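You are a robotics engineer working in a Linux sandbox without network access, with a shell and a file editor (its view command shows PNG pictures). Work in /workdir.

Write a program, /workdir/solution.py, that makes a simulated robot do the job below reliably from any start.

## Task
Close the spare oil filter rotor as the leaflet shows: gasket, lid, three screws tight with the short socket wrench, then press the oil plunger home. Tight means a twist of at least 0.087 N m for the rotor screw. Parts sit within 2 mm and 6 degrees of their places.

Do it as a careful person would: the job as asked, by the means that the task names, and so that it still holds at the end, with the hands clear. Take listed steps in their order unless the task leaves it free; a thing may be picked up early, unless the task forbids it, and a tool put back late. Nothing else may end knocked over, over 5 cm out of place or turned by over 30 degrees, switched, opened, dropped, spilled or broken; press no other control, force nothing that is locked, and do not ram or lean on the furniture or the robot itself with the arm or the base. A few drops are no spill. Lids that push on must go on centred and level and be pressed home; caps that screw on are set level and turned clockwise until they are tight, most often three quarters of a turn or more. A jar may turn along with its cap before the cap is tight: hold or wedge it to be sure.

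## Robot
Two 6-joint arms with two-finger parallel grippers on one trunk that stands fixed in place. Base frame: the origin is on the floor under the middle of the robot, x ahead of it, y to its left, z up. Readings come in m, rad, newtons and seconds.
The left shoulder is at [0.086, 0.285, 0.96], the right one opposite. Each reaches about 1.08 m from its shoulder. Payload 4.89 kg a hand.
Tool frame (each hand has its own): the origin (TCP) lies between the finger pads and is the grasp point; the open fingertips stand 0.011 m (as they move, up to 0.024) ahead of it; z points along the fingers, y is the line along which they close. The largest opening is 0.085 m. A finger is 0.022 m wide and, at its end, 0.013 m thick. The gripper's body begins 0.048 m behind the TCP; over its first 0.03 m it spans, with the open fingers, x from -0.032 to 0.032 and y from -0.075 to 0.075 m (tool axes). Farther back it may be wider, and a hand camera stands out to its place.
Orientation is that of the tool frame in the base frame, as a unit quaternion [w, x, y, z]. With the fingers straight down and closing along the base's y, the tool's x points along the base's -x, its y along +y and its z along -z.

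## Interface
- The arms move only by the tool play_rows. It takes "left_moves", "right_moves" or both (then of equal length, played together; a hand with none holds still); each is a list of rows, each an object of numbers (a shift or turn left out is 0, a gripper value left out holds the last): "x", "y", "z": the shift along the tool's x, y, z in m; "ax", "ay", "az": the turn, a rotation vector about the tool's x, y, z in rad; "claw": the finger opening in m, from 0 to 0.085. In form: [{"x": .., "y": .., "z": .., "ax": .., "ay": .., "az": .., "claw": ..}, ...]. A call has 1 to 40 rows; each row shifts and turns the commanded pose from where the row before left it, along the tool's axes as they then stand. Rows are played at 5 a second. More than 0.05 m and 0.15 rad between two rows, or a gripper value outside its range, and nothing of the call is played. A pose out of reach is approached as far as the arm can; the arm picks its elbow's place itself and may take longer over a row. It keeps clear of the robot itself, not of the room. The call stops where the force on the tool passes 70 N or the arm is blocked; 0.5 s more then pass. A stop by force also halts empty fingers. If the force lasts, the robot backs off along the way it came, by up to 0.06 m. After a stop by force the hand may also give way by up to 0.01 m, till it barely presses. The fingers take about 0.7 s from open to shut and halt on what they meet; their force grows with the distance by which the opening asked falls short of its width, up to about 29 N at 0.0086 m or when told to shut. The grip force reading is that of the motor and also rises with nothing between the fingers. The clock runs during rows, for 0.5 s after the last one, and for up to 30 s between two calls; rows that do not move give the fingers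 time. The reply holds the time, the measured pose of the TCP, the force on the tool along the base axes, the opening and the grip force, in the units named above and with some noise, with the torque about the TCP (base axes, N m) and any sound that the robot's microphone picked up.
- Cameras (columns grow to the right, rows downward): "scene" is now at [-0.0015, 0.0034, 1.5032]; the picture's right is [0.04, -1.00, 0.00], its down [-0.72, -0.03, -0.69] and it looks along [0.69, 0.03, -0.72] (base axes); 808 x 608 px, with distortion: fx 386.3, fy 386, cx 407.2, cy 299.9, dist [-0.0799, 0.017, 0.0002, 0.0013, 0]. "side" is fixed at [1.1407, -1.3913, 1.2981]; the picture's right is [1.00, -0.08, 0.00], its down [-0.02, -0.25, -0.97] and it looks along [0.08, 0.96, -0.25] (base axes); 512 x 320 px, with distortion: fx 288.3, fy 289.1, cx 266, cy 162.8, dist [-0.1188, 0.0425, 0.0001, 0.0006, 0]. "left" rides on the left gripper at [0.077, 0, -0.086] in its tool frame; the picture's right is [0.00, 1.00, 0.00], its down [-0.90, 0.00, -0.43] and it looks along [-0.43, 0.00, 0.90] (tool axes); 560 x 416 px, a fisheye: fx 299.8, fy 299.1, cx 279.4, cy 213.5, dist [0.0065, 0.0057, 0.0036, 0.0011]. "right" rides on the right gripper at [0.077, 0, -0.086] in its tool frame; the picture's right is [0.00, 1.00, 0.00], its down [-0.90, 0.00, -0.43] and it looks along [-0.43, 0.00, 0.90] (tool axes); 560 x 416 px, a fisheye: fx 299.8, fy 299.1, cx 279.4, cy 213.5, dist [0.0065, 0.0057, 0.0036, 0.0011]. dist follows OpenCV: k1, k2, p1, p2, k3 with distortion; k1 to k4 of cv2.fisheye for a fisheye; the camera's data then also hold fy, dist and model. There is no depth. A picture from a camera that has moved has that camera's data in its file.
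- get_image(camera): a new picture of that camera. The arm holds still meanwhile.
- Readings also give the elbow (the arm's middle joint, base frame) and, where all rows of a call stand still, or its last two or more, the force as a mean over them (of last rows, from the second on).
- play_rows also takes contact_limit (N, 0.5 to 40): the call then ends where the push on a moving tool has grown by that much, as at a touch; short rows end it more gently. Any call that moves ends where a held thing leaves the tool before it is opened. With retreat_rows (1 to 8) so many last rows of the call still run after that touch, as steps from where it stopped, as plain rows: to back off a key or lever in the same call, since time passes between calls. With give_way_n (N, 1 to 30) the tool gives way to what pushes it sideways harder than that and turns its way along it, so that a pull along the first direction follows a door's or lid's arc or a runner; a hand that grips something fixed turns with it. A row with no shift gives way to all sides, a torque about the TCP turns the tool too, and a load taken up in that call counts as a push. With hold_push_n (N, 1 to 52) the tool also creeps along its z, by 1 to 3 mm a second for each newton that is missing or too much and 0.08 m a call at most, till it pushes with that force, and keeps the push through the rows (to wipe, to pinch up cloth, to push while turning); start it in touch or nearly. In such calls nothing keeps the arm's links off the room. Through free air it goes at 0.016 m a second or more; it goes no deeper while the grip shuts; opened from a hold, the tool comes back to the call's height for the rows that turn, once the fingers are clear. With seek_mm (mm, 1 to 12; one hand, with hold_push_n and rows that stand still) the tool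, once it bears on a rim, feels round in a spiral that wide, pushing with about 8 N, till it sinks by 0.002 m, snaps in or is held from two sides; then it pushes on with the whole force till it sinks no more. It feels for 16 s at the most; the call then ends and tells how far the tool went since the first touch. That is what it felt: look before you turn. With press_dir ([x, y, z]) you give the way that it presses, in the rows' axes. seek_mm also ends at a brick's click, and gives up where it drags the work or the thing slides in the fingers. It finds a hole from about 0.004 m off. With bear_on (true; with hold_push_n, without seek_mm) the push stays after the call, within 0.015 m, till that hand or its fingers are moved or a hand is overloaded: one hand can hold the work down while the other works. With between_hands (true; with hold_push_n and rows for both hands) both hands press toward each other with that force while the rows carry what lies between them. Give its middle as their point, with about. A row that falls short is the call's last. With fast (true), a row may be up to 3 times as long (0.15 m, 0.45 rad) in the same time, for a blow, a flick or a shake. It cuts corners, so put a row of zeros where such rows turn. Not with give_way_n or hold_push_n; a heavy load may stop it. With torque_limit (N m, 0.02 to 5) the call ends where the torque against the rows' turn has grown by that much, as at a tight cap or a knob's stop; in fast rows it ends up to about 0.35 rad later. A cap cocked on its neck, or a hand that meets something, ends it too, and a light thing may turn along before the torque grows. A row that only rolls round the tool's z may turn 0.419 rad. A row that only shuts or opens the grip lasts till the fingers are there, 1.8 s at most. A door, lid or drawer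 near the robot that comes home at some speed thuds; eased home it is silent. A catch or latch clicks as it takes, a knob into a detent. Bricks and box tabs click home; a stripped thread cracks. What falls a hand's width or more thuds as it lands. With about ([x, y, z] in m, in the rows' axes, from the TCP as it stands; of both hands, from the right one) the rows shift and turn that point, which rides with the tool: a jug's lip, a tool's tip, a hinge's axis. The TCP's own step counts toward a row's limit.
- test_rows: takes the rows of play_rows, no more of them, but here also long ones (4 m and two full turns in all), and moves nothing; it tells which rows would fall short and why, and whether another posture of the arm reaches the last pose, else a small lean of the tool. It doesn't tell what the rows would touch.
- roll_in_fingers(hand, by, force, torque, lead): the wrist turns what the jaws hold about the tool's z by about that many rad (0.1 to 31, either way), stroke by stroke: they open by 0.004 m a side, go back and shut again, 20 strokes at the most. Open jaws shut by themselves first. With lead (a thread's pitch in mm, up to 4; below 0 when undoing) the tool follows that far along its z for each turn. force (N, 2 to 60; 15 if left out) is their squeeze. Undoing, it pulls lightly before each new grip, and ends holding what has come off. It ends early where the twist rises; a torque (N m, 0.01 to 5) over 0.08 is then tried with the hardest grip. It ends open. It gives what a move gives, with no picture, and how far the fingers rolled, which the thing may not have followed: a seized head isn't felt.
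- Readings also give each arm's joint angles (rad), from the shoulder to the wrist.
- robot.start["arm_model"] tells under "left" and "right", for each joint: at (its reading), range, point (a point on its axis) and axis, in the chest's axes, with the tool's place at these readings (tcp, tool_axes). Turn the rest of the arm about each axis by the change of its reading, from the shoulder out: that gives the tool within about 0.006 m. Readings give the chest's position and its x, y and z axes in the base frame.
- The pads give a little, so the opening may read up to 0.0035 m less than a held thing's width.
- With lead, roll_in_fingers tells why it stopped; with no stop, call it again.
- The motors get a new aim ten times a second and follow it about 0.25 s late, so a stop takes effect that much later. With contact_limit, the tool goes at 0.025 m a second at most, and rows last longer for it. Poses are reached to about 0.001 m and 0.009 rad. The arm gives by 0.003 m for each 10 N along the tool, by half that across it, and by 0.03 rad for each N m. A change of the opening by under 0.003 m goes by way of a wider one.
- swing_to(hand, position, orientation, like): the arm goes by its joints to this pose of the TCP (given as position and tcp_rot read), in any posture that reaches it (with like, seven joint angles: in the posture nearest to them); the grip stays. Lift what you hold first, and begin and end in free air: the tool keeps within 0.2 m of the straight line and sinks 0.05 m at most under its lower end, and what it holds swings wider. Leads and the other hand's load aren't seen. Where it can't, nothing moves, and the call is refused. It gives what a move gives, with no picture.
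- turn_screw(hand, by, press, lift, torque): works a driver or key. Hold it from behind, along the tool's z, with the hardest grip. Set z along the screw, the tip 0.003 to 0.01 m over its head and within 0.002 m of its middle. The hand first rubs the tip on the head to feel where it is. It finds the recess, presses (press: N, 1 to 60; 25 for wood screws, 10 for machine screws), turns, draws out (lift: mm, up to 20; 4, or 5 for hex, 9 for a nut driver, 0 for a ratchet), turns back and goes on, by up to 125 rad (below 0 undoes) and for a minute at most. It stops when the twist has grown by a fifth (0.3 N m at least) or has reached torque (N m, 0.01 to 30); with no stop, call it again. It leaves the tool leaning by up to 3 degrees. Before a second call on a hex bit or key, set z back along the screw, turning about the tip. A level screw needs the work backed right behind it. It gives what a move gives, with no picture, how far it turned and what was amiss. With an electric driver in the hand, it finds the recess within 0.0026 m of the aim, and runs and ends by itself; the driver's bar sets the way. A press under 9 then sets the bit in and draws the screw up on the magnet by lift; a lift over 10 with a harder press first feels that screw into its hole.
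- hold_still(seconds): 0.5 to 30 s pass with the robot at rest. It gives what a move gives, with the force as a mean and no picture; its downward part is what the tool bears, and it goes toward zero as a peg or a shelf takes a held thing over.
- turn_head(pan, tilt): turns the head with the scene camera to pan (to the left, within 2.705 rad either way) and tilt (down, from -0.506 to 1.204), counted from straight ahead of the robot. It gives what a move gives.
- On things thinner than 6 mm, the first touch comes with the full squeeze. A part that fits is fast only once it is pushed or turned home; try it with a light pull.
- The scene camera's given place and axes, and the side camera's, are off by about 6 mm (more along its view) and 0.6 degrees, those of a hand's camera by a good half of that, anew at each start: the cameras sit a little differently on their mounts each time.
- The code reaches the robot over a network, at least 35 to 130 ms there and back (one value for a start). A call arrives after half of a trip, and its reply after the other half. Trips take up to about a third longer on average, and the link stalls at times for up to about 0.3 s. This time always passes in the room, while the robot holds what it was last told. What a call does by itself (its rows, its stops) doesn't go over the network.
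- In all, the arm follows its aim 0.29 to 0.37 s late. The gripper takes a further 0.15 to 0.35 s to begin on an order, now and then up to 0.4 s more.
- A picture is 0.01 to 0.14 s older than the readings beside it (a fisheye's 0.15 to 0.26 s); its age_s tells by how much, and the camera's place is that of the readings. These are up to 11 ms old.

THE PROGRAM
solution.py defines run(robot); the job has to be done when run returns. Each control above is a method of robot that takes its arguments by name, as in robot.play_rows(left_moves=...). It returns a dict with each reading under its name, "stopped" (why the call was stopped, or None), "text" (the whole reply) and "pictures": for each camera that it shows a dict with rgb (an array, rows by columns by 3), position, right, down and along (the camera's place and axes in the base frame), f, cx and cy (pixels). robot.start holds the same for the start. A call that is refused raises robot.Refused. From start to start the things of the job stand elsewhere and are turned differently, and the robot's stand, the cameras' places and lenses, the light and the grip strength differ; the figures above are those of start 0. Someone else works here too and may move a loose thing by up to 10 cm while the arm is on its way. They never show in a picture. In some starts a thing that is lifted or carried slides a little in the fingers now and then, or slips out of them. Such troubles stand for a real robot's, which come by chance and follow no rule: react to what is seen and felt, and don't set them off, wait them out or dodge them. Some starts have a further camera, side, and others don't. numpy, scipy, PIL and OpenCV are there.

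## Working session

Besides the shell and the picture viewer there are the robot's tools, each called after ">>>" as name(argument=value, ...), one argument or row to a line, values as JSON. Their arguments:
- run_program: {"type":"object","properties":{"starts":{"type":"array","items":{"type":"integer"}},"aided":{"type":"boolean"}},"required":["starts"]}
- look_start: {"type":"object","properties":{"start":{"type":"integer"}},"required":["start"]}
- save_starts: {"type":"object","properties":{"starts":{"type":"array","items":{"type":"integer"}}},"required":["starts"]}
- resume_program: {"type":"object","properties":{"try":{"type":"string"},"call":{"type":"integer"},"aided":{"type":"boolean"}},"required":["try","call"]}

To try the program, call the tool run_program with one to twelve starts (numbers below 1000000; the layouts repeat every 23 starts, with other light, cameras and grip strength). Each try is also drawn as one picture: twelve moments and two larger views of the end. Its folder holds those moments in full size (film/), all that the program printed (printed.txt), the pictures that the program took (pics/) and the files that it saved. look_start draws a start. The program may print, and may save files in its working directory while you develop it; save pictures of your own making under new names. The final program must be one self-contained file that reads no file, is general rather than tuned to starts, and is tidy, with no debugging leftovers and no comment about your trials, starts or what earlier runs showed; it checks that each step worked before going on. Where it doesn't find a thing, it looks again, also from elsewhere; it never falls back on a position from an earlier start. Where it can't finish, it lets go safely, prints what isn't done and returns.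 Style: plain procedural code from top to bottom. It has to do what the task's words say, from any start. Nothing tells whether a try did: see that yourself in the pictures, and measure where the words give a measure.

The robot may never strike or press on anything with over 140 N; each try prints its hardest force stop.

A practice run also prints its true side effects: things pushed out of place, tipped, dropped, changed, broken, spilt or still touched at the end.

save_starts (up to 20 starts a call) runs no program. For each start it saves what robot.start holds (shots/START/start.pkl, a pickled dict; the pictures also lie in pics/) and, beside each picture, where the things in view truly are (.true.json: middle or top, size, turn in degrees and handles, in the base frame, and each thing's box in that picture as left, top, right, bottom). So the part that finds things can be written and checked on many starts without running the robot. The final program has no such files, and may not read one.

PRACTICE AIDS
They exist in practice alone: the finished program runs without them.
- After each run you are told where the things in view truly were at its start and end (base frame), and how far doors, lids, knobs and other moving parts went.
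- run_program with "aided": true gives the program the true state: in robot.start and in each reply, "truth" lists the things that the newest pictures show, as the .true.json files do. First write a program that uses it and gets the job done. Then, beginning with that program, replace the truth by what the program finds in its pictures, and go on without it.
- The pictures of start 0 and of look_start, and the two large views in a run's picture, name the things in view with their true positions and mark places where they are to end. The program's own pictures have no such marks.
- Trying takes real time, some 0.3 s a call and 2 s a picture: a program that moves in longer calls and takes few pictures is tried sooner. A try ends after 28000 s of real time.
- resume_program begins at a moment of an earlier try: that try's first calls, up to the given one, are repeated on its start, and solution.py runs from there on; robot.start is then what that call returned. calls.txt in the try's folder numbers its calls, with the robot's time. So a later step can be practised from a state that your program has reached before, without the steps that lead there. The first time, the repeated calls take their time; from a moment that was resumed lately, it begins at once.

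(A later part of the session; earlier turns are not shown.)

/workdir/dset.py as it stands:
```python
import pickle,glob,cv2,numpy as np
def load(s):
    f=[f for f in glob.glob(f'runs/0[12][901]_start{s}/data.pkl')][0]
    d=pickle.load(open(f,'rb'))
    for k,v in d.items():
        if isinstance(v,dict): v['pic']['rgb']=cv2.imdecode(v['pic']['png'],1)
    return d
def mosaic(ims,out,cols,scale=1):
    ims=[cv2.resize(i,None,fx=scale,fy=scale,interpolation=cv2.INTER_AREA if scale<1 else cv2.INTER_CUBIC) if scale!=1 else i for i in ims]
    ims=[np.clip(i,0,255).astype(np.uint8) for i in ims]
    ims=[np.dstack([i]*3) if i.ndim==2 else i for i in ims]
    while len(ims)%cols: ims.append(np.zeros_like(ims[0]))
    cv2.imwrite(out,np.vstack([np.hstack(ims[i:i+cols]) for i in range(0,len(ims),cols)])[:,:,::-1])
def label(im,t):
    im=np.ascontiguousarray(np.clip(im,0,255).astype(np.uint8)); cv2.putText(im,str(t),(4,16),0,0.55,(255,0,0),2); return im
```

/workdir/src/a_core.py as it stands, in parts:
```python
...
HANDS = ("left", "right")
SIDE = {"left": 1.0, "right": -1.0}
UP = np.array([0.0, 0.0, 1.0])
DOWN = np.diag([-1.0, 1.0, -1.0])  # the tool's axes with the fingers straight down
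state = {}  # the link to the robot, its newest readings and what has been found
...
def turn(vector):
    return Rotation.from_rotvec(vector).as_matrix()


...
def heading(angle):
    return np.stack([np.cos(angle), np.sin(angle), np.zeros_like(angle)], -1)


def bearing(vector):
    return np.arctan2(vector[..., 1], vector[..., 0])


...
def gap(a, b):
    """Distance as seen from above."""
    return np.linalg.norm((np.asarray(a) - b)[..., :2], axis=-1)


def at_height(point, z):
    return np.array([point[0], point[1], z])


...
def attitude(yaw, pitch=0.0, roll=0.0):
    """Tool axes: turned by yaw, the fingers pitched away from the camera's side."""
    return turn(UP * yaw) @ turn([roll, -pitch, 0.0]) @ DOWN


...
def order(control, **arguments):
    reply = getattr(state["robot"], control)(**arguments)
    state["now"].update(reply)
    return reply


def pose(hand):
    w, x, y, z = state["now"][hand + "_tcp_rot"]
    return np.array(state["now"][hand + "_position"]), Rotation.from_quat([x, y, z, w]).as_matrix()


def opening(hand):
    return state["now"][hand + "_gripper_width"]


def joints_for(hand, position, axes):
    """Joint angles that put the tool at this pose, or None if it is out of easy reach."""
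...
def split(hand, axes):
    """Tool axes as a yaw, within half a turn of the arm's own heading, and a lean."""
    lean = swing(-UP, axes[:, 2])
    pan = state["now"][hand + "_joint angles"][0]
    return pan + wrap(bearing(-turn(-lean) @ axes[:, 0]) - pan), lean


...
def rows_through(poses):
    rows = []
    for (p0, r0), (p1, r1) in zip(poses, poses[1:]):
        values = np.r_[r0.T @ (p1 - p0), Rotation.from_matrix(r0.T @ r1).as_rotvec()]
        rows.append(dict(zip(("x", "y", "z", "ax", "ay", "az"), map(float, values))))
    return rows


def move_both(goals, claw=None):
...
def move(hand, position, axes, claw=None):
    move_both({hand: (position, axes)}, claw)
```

```bash
cd /workdir && cat > src/x_common.py <<'E'
import pickle
def P(*a): print(*[np.round(x,4).tolist() if isinstance(x,(np.ndarray,float)) else x for x in a])
def snap(h,name):
    r=order('get_image',camera=h); pic=dict(r['pictures'][h]); pic['png']=cv2.imencode('.png',pic.pop('rgb'))[1]
    state['log'][name]=dict(pic=pic,hand=h,pose=pose(h),opening=opening(h),truth=r.get('truth'),poses={k:pose(k) for k in HANDS})
    pickle.dump(state['log'],open('data.pkl','wb'))
    return r.get('truth')
def near(T,name,p):
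    return min([t for t in T if t['name']==name],key=lambda t:gap(t['centre'],p))
def play(h,rows,**k):
    r=order('play_rows',**{h+'_moves':rows},**k)
    return r
def brief(h,tag=''):
    r=state['now']; extra=[l for l in r['text'].split('\n') if not l.startswith(('left','right','chest','head','clock'))]
    print(tag,'t',r['clock'],r[h+'_position'],'F',r[h+'_wrist_force'],'T',r[h+'_wrist_torque'],'w',r[h+'_gripper_width'],extra)
def trim(h,p,R,tol=0.0005,n=8):
    move(h,p,R)
    for i in range(n):
        p0,R0=pose(h); e=p-p0
        if np.abs(e).max()<tol: break
        play(h,rows_through([(p0,R0),(p0+0.7*e,R)]))
    P('trim',i,(pose(h)[0]-p)*1e3)
E
cat > src/x_hand.py <<'E'
def run(robot):
    state.update(robot=robot,now=dict(robot.start),arms=robot.start['arm_model'],log={})
    A,B='right','left'; s=SIDE[A]
    move(A,np.array([0.70,-0.30,0.935]),DOWN,claw=0.022)
    T=snap(A,'a'); S=[t for t in T if t['name']=='rotor screw']; P(S)
    t=min(S,key=lambda t:t['centre'][1]); c=np.array(t['centre'])
    move(A,at_height(c,0.92),DOWN); move(A,at_height(c,0.805),DOWN); order('hold_still',seconds=4)
    t=near(snap(A,'b'),'rotor screw',c); P(t); c=np.array(t['centre'])
    move(A,at_height(c,0.83),DOWN); t=near(snap(A,'c'),'rotor screw',c); P(t)
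    for sign in (1,-1):
        h=np.array([0,-s,1])*0.5**0.5; zA=np.array([0,-s,-1])*0.5**0.5
        RA=np.stack([sign*h,np.cross(zA,sign*h),zA],1); RB=attitude(0,0,s*np.pi/4)
        M=np.array([0.62,0,1.0])
        pA=M-0.023*zA-0.011*h; pB=M+(0.024+0.005)*h
        P(RB[:,2],joints_for(A,pA,RA),joints_for(B,pB,RB))
        move_both({A:(at_height(pose(A)[0],0.95),pose(A)[1])})
        move_both({A:(pA,RA),B:(pB+0.05*h,RB)},claw=0.02)
        play(A,[{'claw':0.0}])
        for d in (0.02,0.01,0.0):
            move(B,pB+d*h,RB); brief(B,d); P((pose(B)[0]-pB-d*h)*1e3,(pose(A)[0]-pA)*1e3)
        play(B,[{'claw':0.0}]); brief(B,'shut')
        snap(A,f'A{sign}'); snap(B,f'B{sign}'); order('get_image',camera='scene')
        move(B,pB+0.15*h,RB)
E
cat src/a_core.py src/x_common.py src/x_hand.py > solution.py
```

```text
(no output)
```

>>> run_program(
  starts=[8],
  aided=true,
)

```text
start 8: the program ran to its end; ended at 42 s after 30 calls; force stops 0; side effects: none; picture: runs/022_start8/film.png
truly, at the start (base frame, m): rotor gasket middle [0.675, 0.13, 0.753], turned -65.0 degrees; rotor lid middle [0.795, 0.147, 0.752], turned 8.0 degrees; rotor screw middle [0.631, 0.22, 0.748], turned 118.0 degrees; rotor screw middle [0.647, -0.353, 0.748], turned 152.0 degrees; rotor screw middle [0.733, -0.138, 0.748], turned -131.0 degrees; oil plunger middle [0.777, -0.113, 0.751], turned -23.0 degrees; short socket wrench middle [0.8, -0.23, 0.807], turned 0.0 degrees
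truly, at the end (base frame, m): rotor gasket middle [0.675, 0.13, 0.753], turned -65.0 degrees; rotor lid middle [0.795, 0.147, 0.752], turned 8.0 degrees; rotor screw middle [0.631, 0.22, 0.748], turned 118.0 degrees; rotor screw middle [0.647, -0.353, 0.748], turned 152.0 degrees; oil plunger middle [0.777, -0.113, 0.751], turned -23.0 degrees; short socket wrench middle [0.8, -0.23, 0.807], turned 0.0 degrees; oil filter leaflet middle [0.976, -0.03, 0.873], turned -90.0 degrees
[{'name': 'rotor screw', 'centre': [0.631, 0.22, 0.748], 'size': [0.01, 0.01, 0.016], 'yaw': 118.0, 'tilt': 0, 'foot_top_z': [0.74, 0.756]}, {'name': 'rotor screw', 'centre': [0.647, -0.353, 0.748], 'size': [0.01, 0.01, 0.016], 'yaw': 152.0, 'tilt': 0, 'foot_top_z': [0.74, 0.756]}, {'name': 'rotor screw', 'centre': [0.733, -0.138, 0.748], 'size': [0.01, 0.01, 0.016], 'yaw': -131.0, 'tilt': 0, 'foot_top_z': [0.74, 0.756]}]
{'name': 'rotor screw', 'centre': [0.647, -0.353, 0.748], 'size': [0.01, 0.01, 0.016], 'yaw': 152.0, 'tilt': 0, 'foot_top_z': [0.74, 0.756]}
{'name': 'rotor screw', 'centre': [0.647, -0.353, 0.748], 'size': [0.01, 0.01, 0.016], 'yaw': 152.0, 'tilt': 0, 'foot_top_z': [0.74, 0.756]}
[0.0, -0.7071, -0.7071] [0.1576, 0.358, -0.0, 1.7312, 2.2449, 0.7978, 1.792] [0.1638, 0.3481, -0.0, 1.7118, 2.2215, 0.7988, 0.2296]
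0.02 t 19.8 [0.6195, 0.0349, 1.0345] F [-0.2, -0.2, -0.2] T [0.03, 0.0, -0.01] w 0.0205 []
[-0.5, 0.2518, -0.1482] [0.2, -0.1584, -1.3853]
0.01 t 21.0 [0.6204, 0.0279, 1.0275] F [-0.7, 0.9, 0.0] T [-0.01, -0.01, 0.01] w 0.0205 []
[0.4, 0.3228, -0.0772] [0.3, -0.1584, -1.4853]
0.0 t 22.2 [0.6197, 0.0201, 1.0205] F [-0.2, 0.8, -0.3] T [-0.01, 0.03, 0.01] w 0.0205 []
[-0.3, -0.4061, -0.0061] [0.2, -0.2584, -1.4853]
shut t 24.0 [0.6196, 0.02, 1.0202] F [-0.1, 0.2, -0.2] T [0.01, -0.01, -0.01] w 0.0 []
[0.0, -0.7071, -0.7071] [0.1576, 0.358, -0.0, 1.7312, 2.2449, 0.7978, -1.3496] [0.1638, 0.3481, -0.0, 1.7118, 2.2215, 0.7988, 0.2296]
0.02 t 36.1 [0.6193, 0.0356, 1.0344] F [0.4, 0.1, 0.5] T [-0.02, 0.0, -0.02] w 0.02 []
[-0.7, 0.9518, -0.2482] [0.4, -0.2584, -0.4853]
0.01 t 37.3 [0.6195, 0.027, 1.0276] F [-0.2, -0.7, -0.3] T [0.0, 0.0, -0.01] w 0.02 []
[-0.5, -0.5772, 0.0228] [0.4, -0.0584, -0.3853]
0.0 t 38.5 [0.6218, 0.0205, 1.0205] F [-0.1, -0.6, 0.7] T [-0.01, -0.02, 0.03] w 0.02 []
[1.8, -0.0061, -0.0061] [0.4, -0.1584, -0.3853]
shut t 39.9 [0.6218, 0.0204, 1.0206] F [-0.9, 0.2, -1.2] T [-0.02, 0.02, 0.02] w 0.0001 []
```

```bash
cd /workdir && ls runs/022_start8/pics | head -40; python - <<'E'
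from dset import *
import glob
d=pickle.load(open('runs/022_start8/data.pkl','rb'))
ims=[cv2.imdecode(d[k]['pic']['png'],1)[::-1,::-1] for k in('A1','B1','A-1','B-1')]
sc=sorted(glob.glob('runs/022_start8/pics/*scene.png'))
ims=ims[:2]+[cv2.imread(sc[-2])[:416,124:684,::-1]]+ims[2:]+[cv2.imread(sc[-1])[:416,124:684,::-1]]
mosaic(ims,'v/a.png',3)
E
```

```text
000_left.json
000_left.png
000_right.json
000_right.png
000_scene.json
000_scene.png
000_side.json
000_side.png
002_right.json
002_right.png
007_right.json
007_right.png
010_right.json
010_right.png
020_right.json
020_right.png
021_left.json
021_left.png
022_scene.json
022_scene.png
033_right.json
033_right.png
034_left.json
034_left.png
035_scene.json
035_scene.png
```

View /workdir/v/a.png

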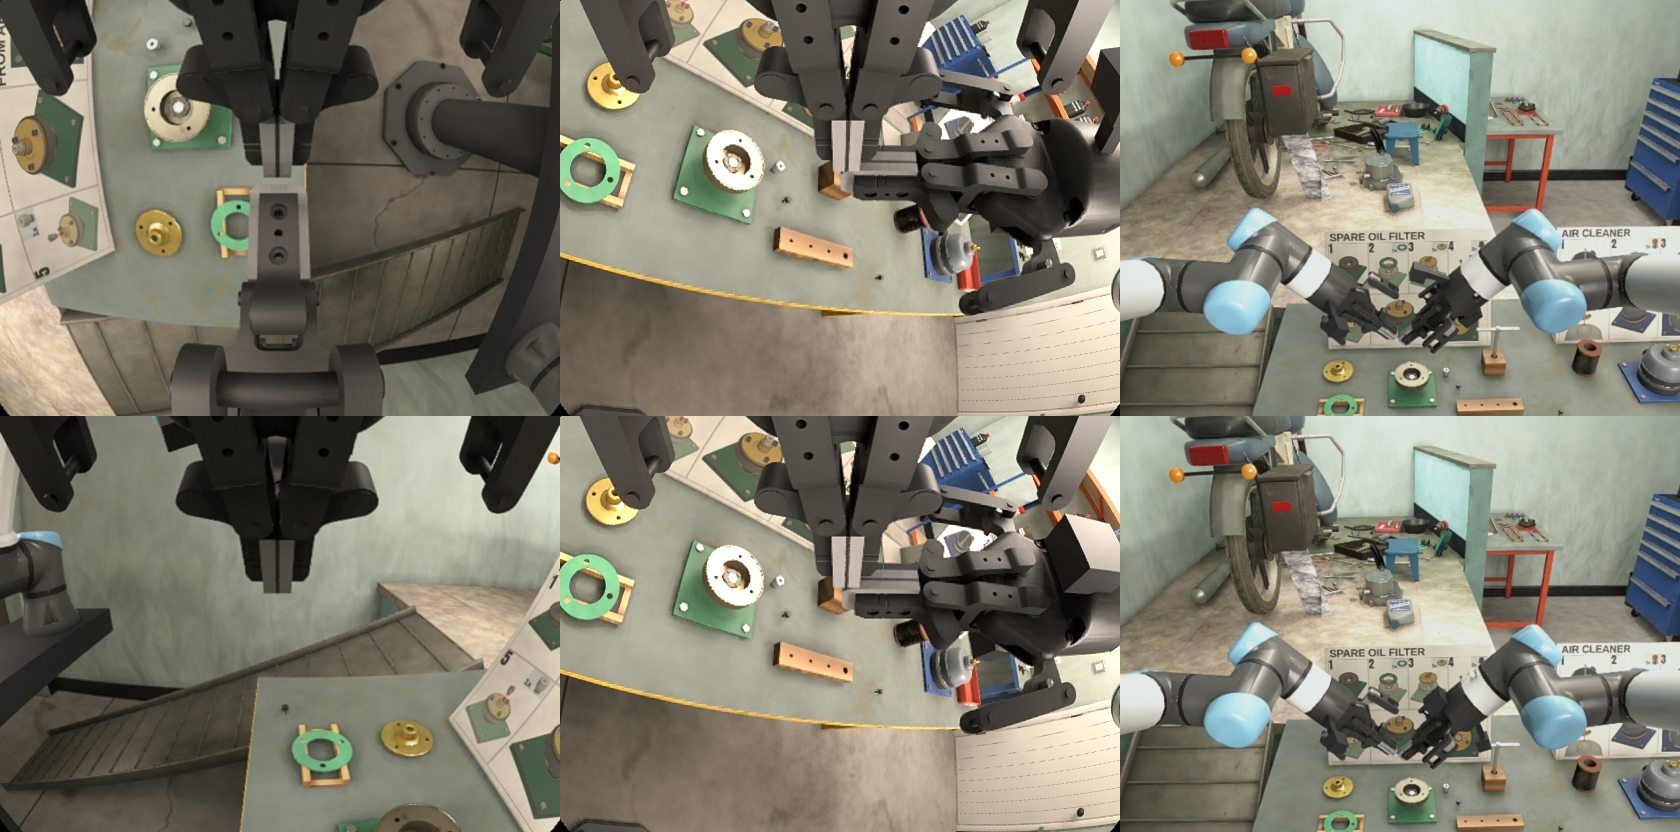

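```bash
cd /workdir && cat > src/b_cam.py <<'E'


# ---------------------------------------------------------------- cameras

TABLE = 0.74


def fingertips(width):
    """How far the fingertips stand ahead of the TCP at this opening."""
    return np.interp(width, [0.019, 0.04, 0.06, 0.074, 0.085], [0.024, 0.0224, 0.0192, 0.0154, 0.011])


def hand_boxes(width):
    """The fingers and the gripper's body as boxes (low corner, high corner) in tool axes."""
    tip, half = fingertips(width), width / 2
    one_side = [((-0.011, half, tip - 0.038), (0.011, half + 0.013, tip)),
                ((-0.014, half, tip - 0.05), (0.014, half + 0.022, tip - 0.032)),
                ((-0.02, half, tip - 0.065), (0.02, half + 0.036, tip - 0.043)),
                ((-0.02, 0.0, -0.09), (0.02, 0.075, tip - 0.065)),
                ((-0.038, 0.0, -0.16), (0.038, 0.038, -0.048))]
    return [np.array(box) * [1, side, 1] for box in one_side for side in (1, -1)]


def lattice(*ranges):
    return np.stack(np.meshgrid(*ranges, indexing="ij"), -1)


def camera(view):
    """Place and axes of a view's camera, with the measured error of its mount taken out."""
    mount = state["mount"][view["hand"]]
    return view["position"] + view["frame"] @ mount[:3], view["frame"] @ turn(mount[3:])


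def project(view, points):
    eye, frame = camera(view)
    ray = (points - eye) @ frame
    off_axis = np.maximum(np.hypot(ray[..., 0], ray[..., 1]), 1e-9)
    angle = np.arctan2(off_axis, ray[..., 2])
    bent = angle * np.polyval(np.r_[view["dist"][::-1], 1.0], angle ** 2)
    return ray[..., :2] * (bent / off_axis)[..., None] * [view["f"], view["fy"]] + [view["cx"], view["cy"]]


def pixels(view, places):
    """Colours at these pixel places; NaN where the picture shows nothing of use."""
    table = places.reshape(-1, places.shape[-2], 2).astype(np.float32)
    colours = cv2.remap(view["colour"], table, None, cv2.INTER_LINEAR, borderValue=(np.nan,) * 3)
    return colours.reshape(*places.shape[:-1], 3)


def colours(view, points):
    return pixels(view, project(view, points))


def blank_out(view, points):
    """Hides the part of a view that the solid round these points covers."""
    outline = cv2.convexHull(np.clip(project(view, points), -999, 999).astype(np.int32).reshape(-1, 2))
    cv2.fillConvexPoly(view["colour"], outline, (np.nan,) * 3)


def look(hand):
    """A picture from this hand: its own fingers are blanked and the bench's colour is 1, 1, 1."""
    view = dict(order("get_image", camera=hand)["pictures"][hand], hand=hand)
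    left, _, right = np.linalg.svd(np.stack([view["right"], view["down"], view["along"]], 1))
    view.update(frame=left @ right, colour=view["rgb"].astype(np.float32) + 4.0)
    position, axes = pose(hand)
    margin = 0.001 if state["mount"][hand].any() else 0.004
    for box in hand_boxes(opening(hand))[:8]:
        corners = lattice(*(np.sort(box, 0) + [[-margin], [margin]]).T).reshape(-1, 3)
        blank_out(view, position + corners @ axes.T)
    bench = lattice(np.arange(0.63, 0.86, 0.005), np.arange(-0.45, 0.42, 0.005), [TABLE])[:, :, 0]
    view["colour"] /= np.nanmedian(colours(view, bench), (0, 1))
    return view


def tints(colour):
    """Lightness, redness and blueness as logarithms; all three are 0 for the bench."""
    red, green, blue = np.moveaxis(np.log(colour), -1, 0)
    return green, red - green, blue - green
E
cat > off.py <<'E'
import sys,pickle,time,warnings,numpy as np,cv2,glob
import dset
from dset import mosaic,label
from scipy.spatial.transform import Rotation
def build(*parts):
    g={}
    src=''.join(open(f'src/{p}.py').read() for p in parts)
    open('v/_off.py','w').write(src)
    exec(compile(src,'v/_off.py','exec'),g); return g
class Fake:
    def get_image(self,camera):
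        v=self.v; p,R=v['pose']; q=Rotation.from_matrix(R).as_quat(); h=v['hand']
        return {'pictures':{h:v['pic']},h+'_position':p,h+'_tcp_rot':[q[3],*q[:3]],h+'_gripper_width':v['opening']}
def setup(g,s):
    st=pickle.load(open(f'shots/{s%40}/start.pkl','rb'))
    g['state'].clear(); g['state'].update(robot=Fake(),now=st,arms=st['arm_model'],mount={h:np.zeros(6) for h in('left','right')})
def view(g,v):
    if 'rgb' not in v['pic']: v['pic']['rgb']=cv2.imdecode(v['pic']['png'],1)
    g['state']['robot'].v=v; return g['look'](v['hand'])
def truth(d,name,keys=None):
    out=[]
    for k,v in d.items():
        if isinstance(v,dict) and (keys is None or k.startswith(keys)):
            for t in v['truth']:
                if t['name']==name and not any(np.linalg.norm(np.array(t['centre'])-u['centre'])<0.003 for u in out): out.append(t)
    return out
E
cat > t3.py <<'E'
from off import *
g=build('a_core','b_cam')
ims=[]
for s,k in ((0,'sur0'),(5,'sur3'),(11,'sur0'),(14,'screw0'),(20,'gasket0')):
    d=dset.load(s); setup(g,s); v=view(g,d[k]); L,R,B=g['tints'](v['colour'])
    ims+=[np.nan_to_num(x)[::-1,::-1] for x in (v['colour']*120,128+R*200,128+B*200)]
mosaic(ims,'v/a.png',3,0.9)
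E
python t3.py
```

```text
(no output)
```

View /workdir/v/a.png

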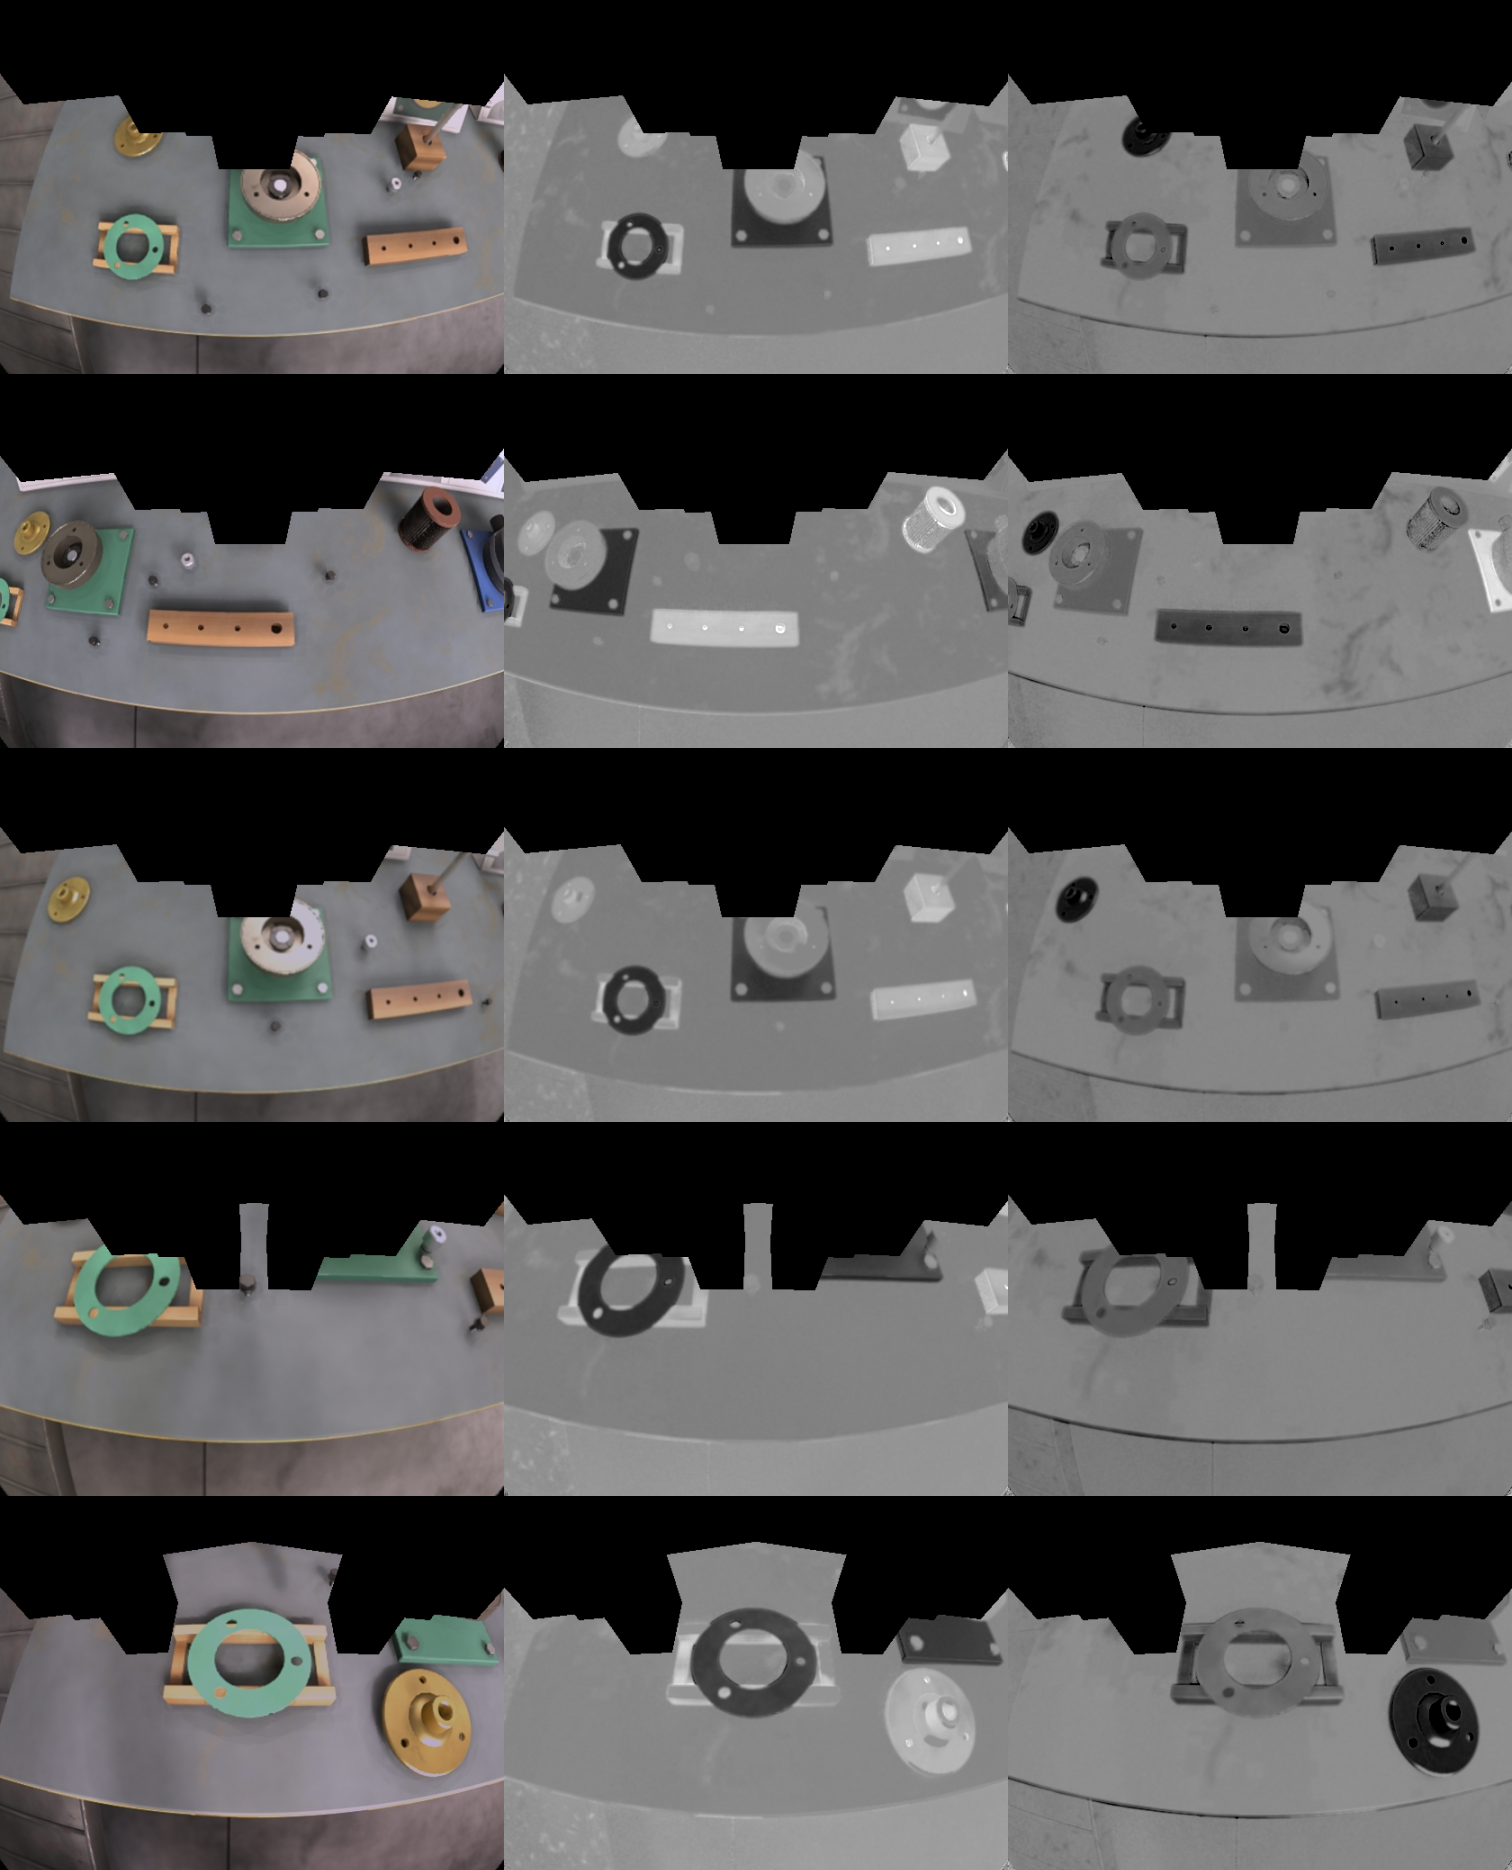

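```bash
cd /workdir && python - <<'E'
import re
s=open('src/b_cam.py').read()
s=s.replace("((-0.02, half, tip - 0.065), (0.02, half + 0.036, tip - 0.043)),","((-0.014, half, tip - 0.065), (0.014, half + 0.036, tip - 0.043)),")
s=s.replace("((-0.02, 0.0, -0.09), (0.02, 0.075, tip - 0.065)),","((-0.02, 0.0, -0.09), (0.02, 0.072, tip - 0.068)),")
open('src/b_cam.py','w').write(s)
E
cat > t4.py <<'E'
from off import *
import warnings; warnings.simplefilter('ignore')
g=build('a_core','b_cam'); globals().update({k:v for k,v in g.items() if not k.startswith('__')})
ims=[]
G=lattice(np.arange(0.55,1.0,0.002),np.arange(-0.6,0.55,0.002),[0.0])[:,:,0]
for s in map(int,sys.argv[1:]):
    d=dset.load(s); setup(g,s); V=[view(g,d[f'sur{i}']) for i in range(8)]
    def T(z): return tints(np.array([colours(v,G+z*UP) for v in V]))
    L,R,B=T(0.741)
    med=np.exp(np.dstack([np.nanmedian(L+R,0),np.nanmedian(L,0),np.nanmedian(L+B,0)]))*120
    cnt=np.isfinite(L).sum(0)
    t=time.time(); H=np.zeros(cnt.shape); occ=np.ones(cnt.shape,bool)
    for z in np.arange(0.742,0.90,0.01):
        L,R,B=T(z); bench=(abs(R)<0.14)&(B>-0.25)&(B<0.1)&(L>-0.9)&(L<0.4)
        occ&=~bench.any(0); H[occ]=z-0.73
    print(time.time()-t)
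    ims+=[np.nan_to_num(x)[::-1,::-1] for x in (med,cnt*40,cv2.applyColorMap(np.clip(H*1500,0,255).astype(np.uint8),cv2.COLORMAP_TURBO)[:,:,::-1])]
mosaic(ims,'v/a.png',3,1)
E
python t4.py 0 6 7 14 16 17
```

```text
2.797999382019043
2.8739137649536133
2.6611790657043457
2.554080009460449
2.884847640991211
3.011107921600342
```

View /workdir/v/a.png

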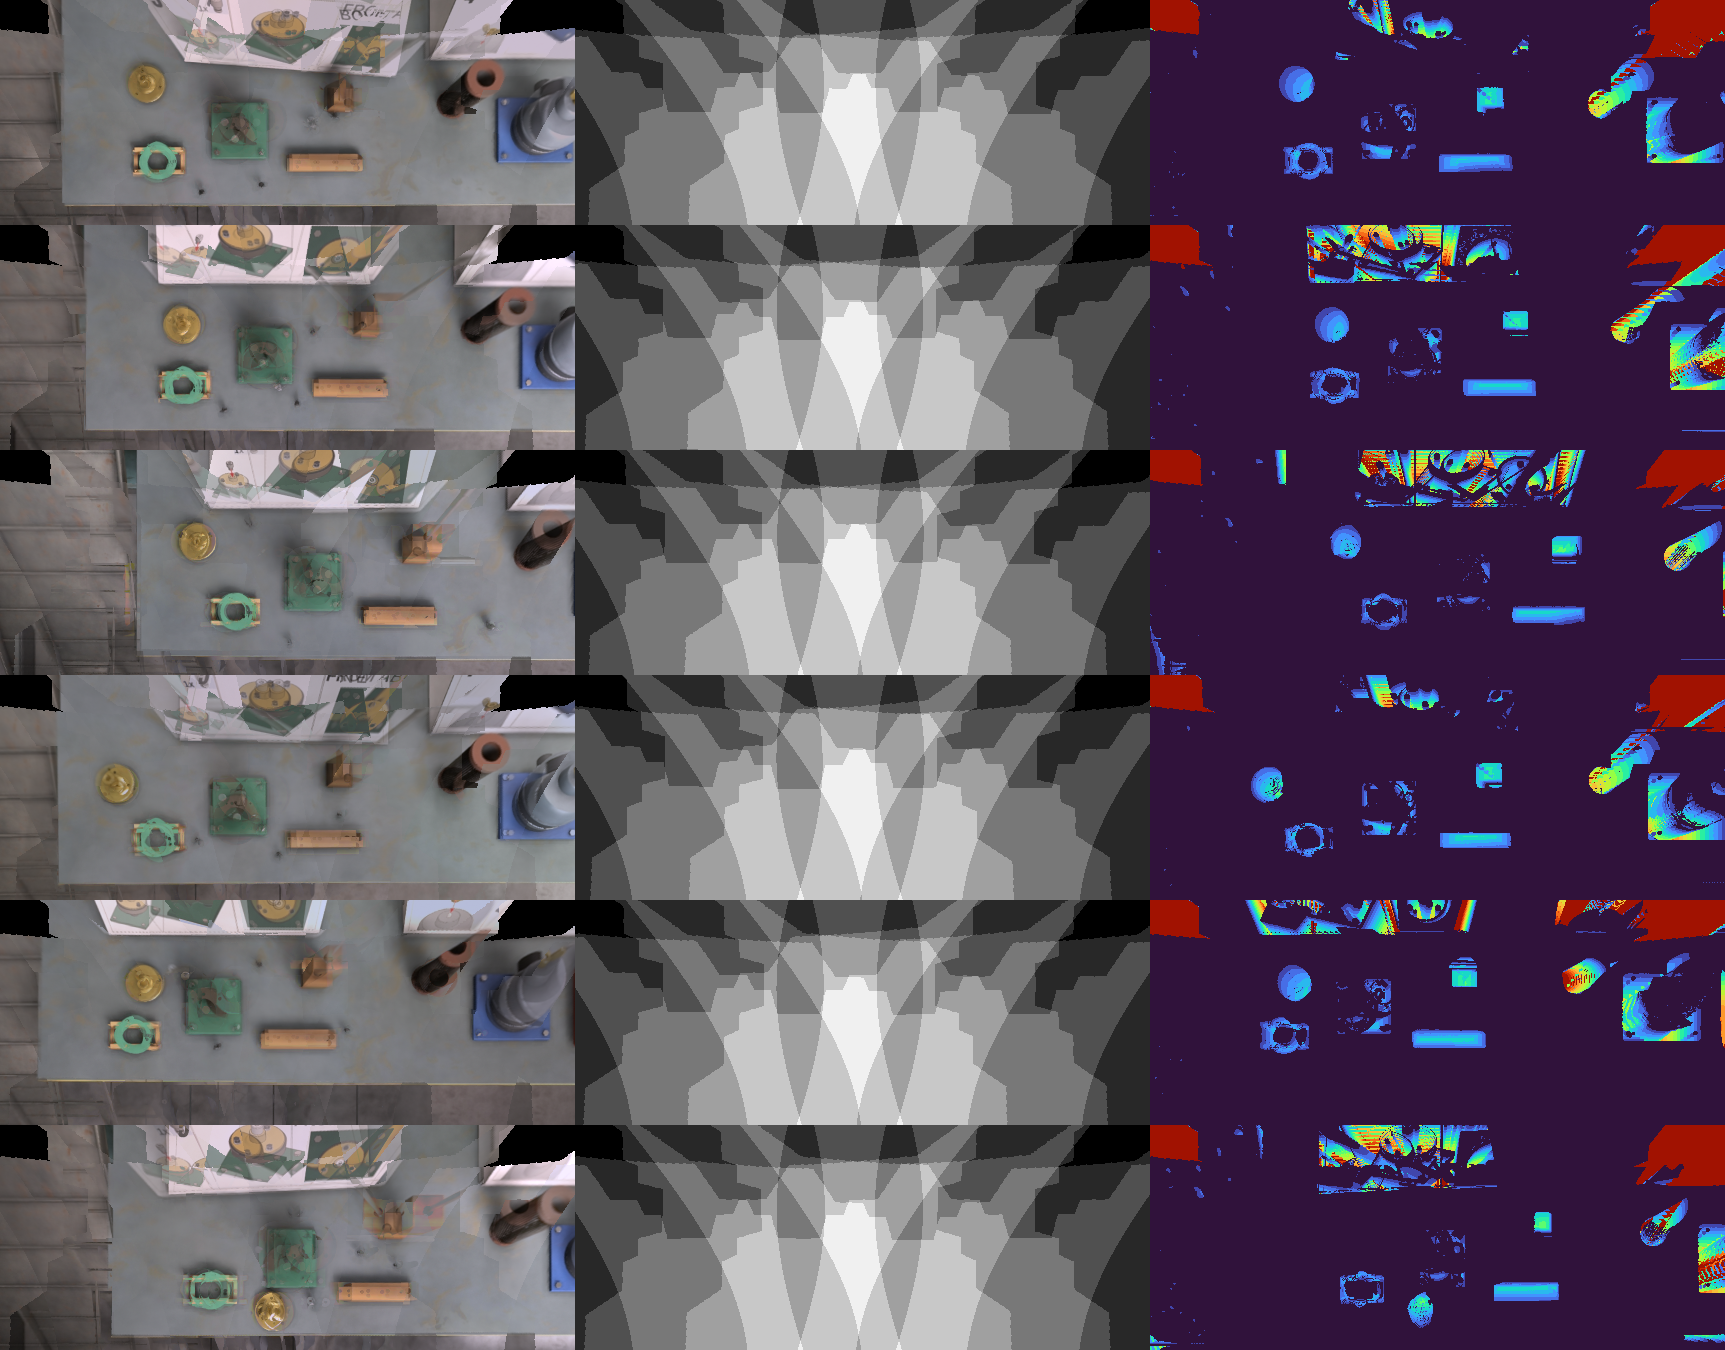

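```bash
cd /workdir && cat > src/c_match.py <<'E'


# ---------------------------------------------------------------- finding a part's pose

FACE = 0.792  # height of the rotor's sealing face
BOLT_CIRCLE = 0.028
THIRDS = np.arange(3) * 2 * np.pi / 3
LIGHT, RED, BLUE = np.eye(3)


def rod(radius, low, high=None, middle=(0.0, 0.0), ink=255):
    """Rim points of a cylinder along a part's z; with no ink it is a hole."""
    rim = radius * heading(np.linspace(0, 2 * np.pi, 48, endpoint=False)) + [*middle[:2], 0.0]
    return np.r_[rim + UP * low, rim + UP * (low if high is None else high)], ink


def bolt_holes(radius, z, ink=255):
    return [rod(radius, z, middle=BOLT_CIRCLE * heading(angle), ink=ink) for angle in THIRDS]


# A look is a list of layers: the tint in which a shape stands out (None: either way) and the shape.
LOOKS = {
    "hole": [(-LIGHT, [rod(0.0024, 0.0)])],
    "rotor": [(-LIGHT, bolt_holes(0.0024, 0.0)), (None, [rod(0.0204, 0.0)])],
    "gasket": [(-RED, [rod(0.037, 0.0), rod(0.0207, 0.0, ink=0)]), (RED, bolt_holes(0.0035, 0.0))],
    "lid": [(-BLUE, [rod(0.0367, 0.005, 0.008)]), (-LIGHT, bolt_holes(0.00275, 0.008)),
            (None, [rod(0.005, 0.0235)])],
    "screw": [(RED - LIGHT, [rod(0.0025, 0.0, 0.0085), rod(0.0052, 0.0085, 0.0102),
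                             rod(0.0044, 0.0102, 0.0157)])],
    "plunger": [(LIGHT, [rod(0.0072, 0.022), rod(0.0025, 0.022, ink=0)]),
                (None, [rod(0.0045, 0.0, 0.01), rod(0.0073, 0.01, 0.022)])],
}


def slopes(image, blur):
    """The gradient of a picture as complex numbers."""
    smooth = cv2.GaussianBlur(image, (0, 0), blur)
    return np.nan_to_num(cv2.Sobel(smooth, -1, 0, 1) + 1j * cv2.Sobel(smooth, -1, 1, 0)) / 8


def planes(field):
    return np.dstack([field.real, field.imag]).astype(np.float32)


def match(views, layers, poses, span, grain):
    """Fits a part's outlines to the edges in these views.

    Each pose (origin, axes) is tried at all level shifts up to span, in steps of grain.
    Returns the best origin and axes and how well they fit, from 0 to about 1.
    """
    centre = np.mean([origin + axes @ layers[0][1][0][0].mean(0) for origin, axes in poses], 0)
    scores, slack = 0.0, int(span / grain) + 1
    for view in views:
        eye = camera(view)[0]

        def shadow(points):
            rays = points - eye
            return (eye + rays * (centre[2] - eye[2]) / rays[:, 2:] - centre)[:, :2] / grain

        drawings = [[[(shadow(origin + points @ axes.T), ink) for points, ink in shape]
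                     for _, shape in layers] for origin, axes in poses]
        corners = np.vstack([rim for drawing in drawings for shape in drawing for rim, _ in shape])
        low, high = np.floor(corners.min(0)) - 5, np.ceil(corners.max(0)) + 5
        patch = lattice(*(np.arange(a - slack, b + slack) * grain for a, b in zip(low, high)), [0.0])
        tint = np.dstack(tints(colours(view, centre + patch[:, :, 0]))).astype(np.float32)
        pixel = np.linalg.norm(centre - eye) / view["f"] / grain
        fields = []
        for weights, _ in layers:
            edge = pixel * slopes(tint @ np.float32(LIGHT - RED if weights is None else weights), 0.5 * pixel)
            edge /= np.abs(edge) ** 0.7 * 0.3 ** 0.3 + 0.015
            fields.append(planes(edge if weights is not None else edge ** 2 / (np.abs(edge) + 1e-6)))
        tried = []
        for drawing in drawings:
            total = 0.0
            for (weights, _), shape, field in zip(layers, drawing, fields):
                canvas = np.zeros((high - low).astype(int), np.uint8)
                for rim, ink in shape:
                    outline = cv2.convexHull(np.rint(16 * (rim - low)[:, ::-1]).astype(np.int32))
                    cv2.fillConvexPoly(canvas, outline, ink, cv2.LINE_AA, 4)
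                edge = slopes(canvas.astype(np.float32), 1.0)
                stamp = edge if weights is not None else edge ** 2 / (np.abs(edge) + 1e-6)
                total += cv2.matchTemplate(field, planes(stamp / (np.abs(edge).sum() + 1e-6)), cv2.TM_CCORR)
            tried.append(total)
        scores += np.array(tried) / (len(views) * len(layers))
    best, *peak = np.unravel_index(scores.argmax(), scores.shape)
    crest = np.maximum(scores[best] - 0.97 * scores.max(), 0.0) + 1e-12
    crest *= gap(lattice(*map(np.arange, crest.shape)), peak) < 4
    shift = (np.array(ndimage.center_of_mass(crest)) - slack) * grain
    return poses[best][0] + [*shift, 0.0], poses[best][1], float(scores.max())


def spun(origin, axes, half_range, step):
    """The same pose turned about the upright by several angles."""
    return [(origin, turn(UP * angle) @ axes) for angle in np.arange(-half_range, half_range + 1e-9, step)]


def fit_disc(views, kind, place, span, axes=np.eye(3)):
    """Pose of a level part with three bolt holes."""
    origin, axes, _ = match(views, LOOKS[kind], spun(place, axes, np.pi / 3, 0.07), span, 0.0006)
    origin, axes, _ = match(views, LOOKS[kind], spun(origin, axes, 0.06, 0.015), 0.0015, 0.0003)
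    return match(views, LOOKS[kind], spun(origin, axes, 0.012, 0.004), 0.001, 0.0002)


def holes_of(origin, axes):
    return origin + BOLT_CIRCLE * heading(THIRDS) @ axes.T


def calibrate(views, place):
    """Finds the rotor's pose and the errors of both cameras' mounts from the bolt holes."""
    def adopt(values):
        state["mount"] = dict(zip(HANDS, values[:12].reshape(2, 6)))
        return values[12:15], turn(UP * values[15])

    def misses(values):
        holes = holes_of(*adopt(values))
        errors = [project(view, holes[index]) - seen for view, index, seen in sightings]
        return np.concatenate(errors + [values[:12] * 20, values[14:15] * 200 - FACE * 200])

    rough = [fit_disc([view], "rotor", place, 0.014) for view in views]
    angle = np.angle(sum(score * np.exp(3j * bearing(axes[:, 0])) for _, axes, score in rough)) / 3
    values = np.r_[np.zeros(12), place, angle]
    expected = [holes_of(origin, turn(UP * angle)) for origin, _, _ in rough]
    for span in (0.002, 0.0012):
        sightings = []
        for view, holes in zip(views, expected):
            for index, hole in enumerate(holes):
                found, _, score = match([view], LOOKS["hole"], [(hole, np.eye(3))], span, 0.0001)
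                if score > 0.4:
                    sightings.append((view, index, project(view, found)))
        fit = least_squares(misses, values, x_scale=0.001, loss="soft_l1", f_scale=0.3)
        values = fit.x
        expected = [holes_of(*adopt(values))] * len(views)
    state['dbg']=(len(sightings),np.sqrt(np.mean(fit.fun[:-13]**2)),np.abs(fit.fun[:-13]).max(),[round(r[2],2) for r in rough])
    return adopt(values)
E
cat > t5.py <<'E'
from off import *
import warnings; warnings.simplefilter('ignore')
np.set_printoptions(precision=2,suppress=True,linewidth=200)
g=build('a_core','b_cam','c_match'); globals().update({k:v for k,v in g.items() if not k.startswith('__')})
M={}
for s in range(23):
    d=dset.load(s); setup(g,s); V=[view(g,d[f'{h}{i}']) for h in HANDS for i in range(5)]
    t=time.time(); o,A=calibrate(V,d['rotor']+[0.003,-0.003,0]); n,rms,mx,sc=state['dbg']
    print(s,(o-d['rotor'])*1e3,round(np.degrees(bearing(A[:,0])),2),n,round(rms,2),round(mx,2),min(sc),state['mount']['left']*1e3,state['mount']['right']*1e3,round(time.time()-t,1))
    M[s]=(dict(state['mount']),o,A)
pickle.dump(M,open('v/mounts.pkl','wb'))
E
python t5.py
```

```text
0 [0.13 0.74 0.04] -0.38 30 0.32 1.05 0.39 [ 0.35 -0.08 -7.5  -3.16 -2.99  6.78] [ 2.44 -0.53 -5.07  1.3  -5.37  8.59] 23.4
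1 [0.43 0.35 0.48] -0.36 28 0.41 1.29 0.51 [ 0.61 -0.52 -6.68 -1.77 -6.05 10.73] [ 2.72 -3.22 -2.75 -5.32 -9.25  4.19] 22.5
2 [-0.28 -0.91  0.58] 0.13 30 0.25 0.58 0.77 [ 4.12  0.05  3.12 -8.36 -1.01 -3.05] [ 3.02 -0.06 -3.47 -6.69  2.1  -0.78] 22.3
3 [-0.29  0.81  0.59] 0.21 30 0.25 0.77 0.74 [-3.74 -0.22  3.19  2.42 -2.09 -1.41] [ 0.81  0.58  1.04  6.18  7.53 -8.45] 21.8
4 [-1.   -0.13  0.38] 0.0 30 0.17 0.48 0.48 [ 0.22  1.95 -4.63 -8.93  5.88 -9.27] [ 0.11  0.25  3.04 -6.59  5.13 -5.76] 22.2
5 [ 0.21 -0.84  0.75] 0.34 30 0.33 0.98 0.8 [-2.15  0.36  2.   -3.89  3.77 -8.68] [ 0.94 -1.84  2.38  0.86  2.04 -7.35] 22.3
6 [ 0.71 -0.2   0.83] 0.75 30 0.23 0.71 0.52 [ -0.96  -1.67  -1.14  -5.12  11.88 -12.97] [ -1.65   0.78  -5.89  -7.16  10.72 -14.92] 21.2
7 [ 0.69 -0.88  0.75] 0.1 30 0.25 0.75 0.38 [  1.87   1.78  -8.38 -10.67   3.09  -4.61] [-1.56  1.52  5.91 -5.95 -0.55 -6.63] 22.1
8 [-0.08 -1.05  0.33] 0.01 30 0.27 0.93 0.46 [ 3.6  -0.7  -6.85 -6.23 -5.4   1.71] [-0.83  2.22  1.35 -6.57 -3.17 -6.05] 22.4
9 [-0.53 -0.76  0.85] 0.1 29 0.37 1.55 0.74 [  1.33   0.17  -1.41 -11.7    0.26   4.37] [ 2.01 -2.25  1.97  2.69  3.91  5.51] 22.6
10 [ 0.22 -1.06  0.74] 0.32 28 0.39 1.13 0.64 [ -3.04  -3.46  -1.05 -20.7    3.99   0.23] [ 0.51 -1.22  1.99  4.    0.02 -3.43] 21.7
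11 [0.37 0.73 0.2 ] -0.73 30 0.18 0.47 0.59 [  0.64   2.92  -1.39  -1.1  -11.27  11.43] [ 1.01 -1.58 -6.79  1.26 -1.88 15.59] 20.8
12 [-0.51 -0.62  0.21] 0.09 28 0.39 1.51 0.53 [ 1.62 -0.9  -2.62 -5.68 -1.62 10.83] [ 1.57 -0.91 -4.95 -3.62 -0.8  -5.51] 22.1
13 [ 0.18 -0.76  0.27] 0.09 28 0.2 0.62 0.59 [ 0.61  0.41 -0.96 -7.58  3.42  2.45] [ 0.37  0.19 -0.12  6.48 -3.46 -4.81] 22.4
14 [-0.53  0.45  0.51] -0.22 30 0.39 1.18 0.89 [  0.16   1.49   1.93   0.35 -13.99   5.93] [ 1.68 -0.7   0.7  -3.19 -3.04  2.38] 19.5
15 [ 0.73  0.45 -0.  ] -0.53 29 0.25 0.57 0.84 [  1.28   0.83  -1.18  -2.46 -14.77   4.66] [-1.59  1.86 -0.13 -0.11 -2.17 10.02] 19.5
16 [ 0.51 -0.61 -0.41] -0.52 26 0.35 1.13 0.18 [  0.13  -2.12  -6.8  -10.59  -2.85   1.6 ] [-1.69  2.11  2.98  4.21  2.3   7.61] 21.9
17 [ 0.34 -0.77  0.18] 0.51 30 0.32 0.86 0.39 [  2.88   2.41  13.7   -5.66   2.19 -11.12] [  0.93   1.29   6.46 -10.19   1.7  -10.75] 18.1
18 [ 0.58 -0.66  0.27] -0.22 29 0.27 0.85 0.66 [-3.44 -0.94  0.38 -2.73  4.04  8.31] [-1.2  -3.75 -4.06 -3.05 -4.01  5.29] 22.0
19 [-0.91 -0.45  0.39] 0.33 30 0.22 0.69 0.79 [ 0.51  2.73  3.27  1.4   9.39 -4.96] [ 1.75 -1.19 -2.35 -3.93 -1.08 -9.05] 22.8
20 [ 0.59 -0.4   0.58] -0.16 30 0.27 0.82 0.68 [-2.96 -4.58 -4.29 -9.77 -2.01 -1.14] [ -3.62   1.5   -1.91 -11.42  -1.15  -1.02] 23.4
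21 [-0.1  -0.68  0.25] -0.23 30 0.28 1.08 0.73 [ 2.43 -3.57  2.31 -0.96  9.16  9.91] [-2.27  1.89 -0.8  10.88 -5.38  6.34] 23.9
22 [-0.16 -0.87  0.65] -0.73 29 0.29 0.85 0.74 [  1.52  -2.54  -1.96 -10.69  -3.32  11.51] [ 0.1   0.89  4.44  0.51  2.66 18.99] 23.7
```

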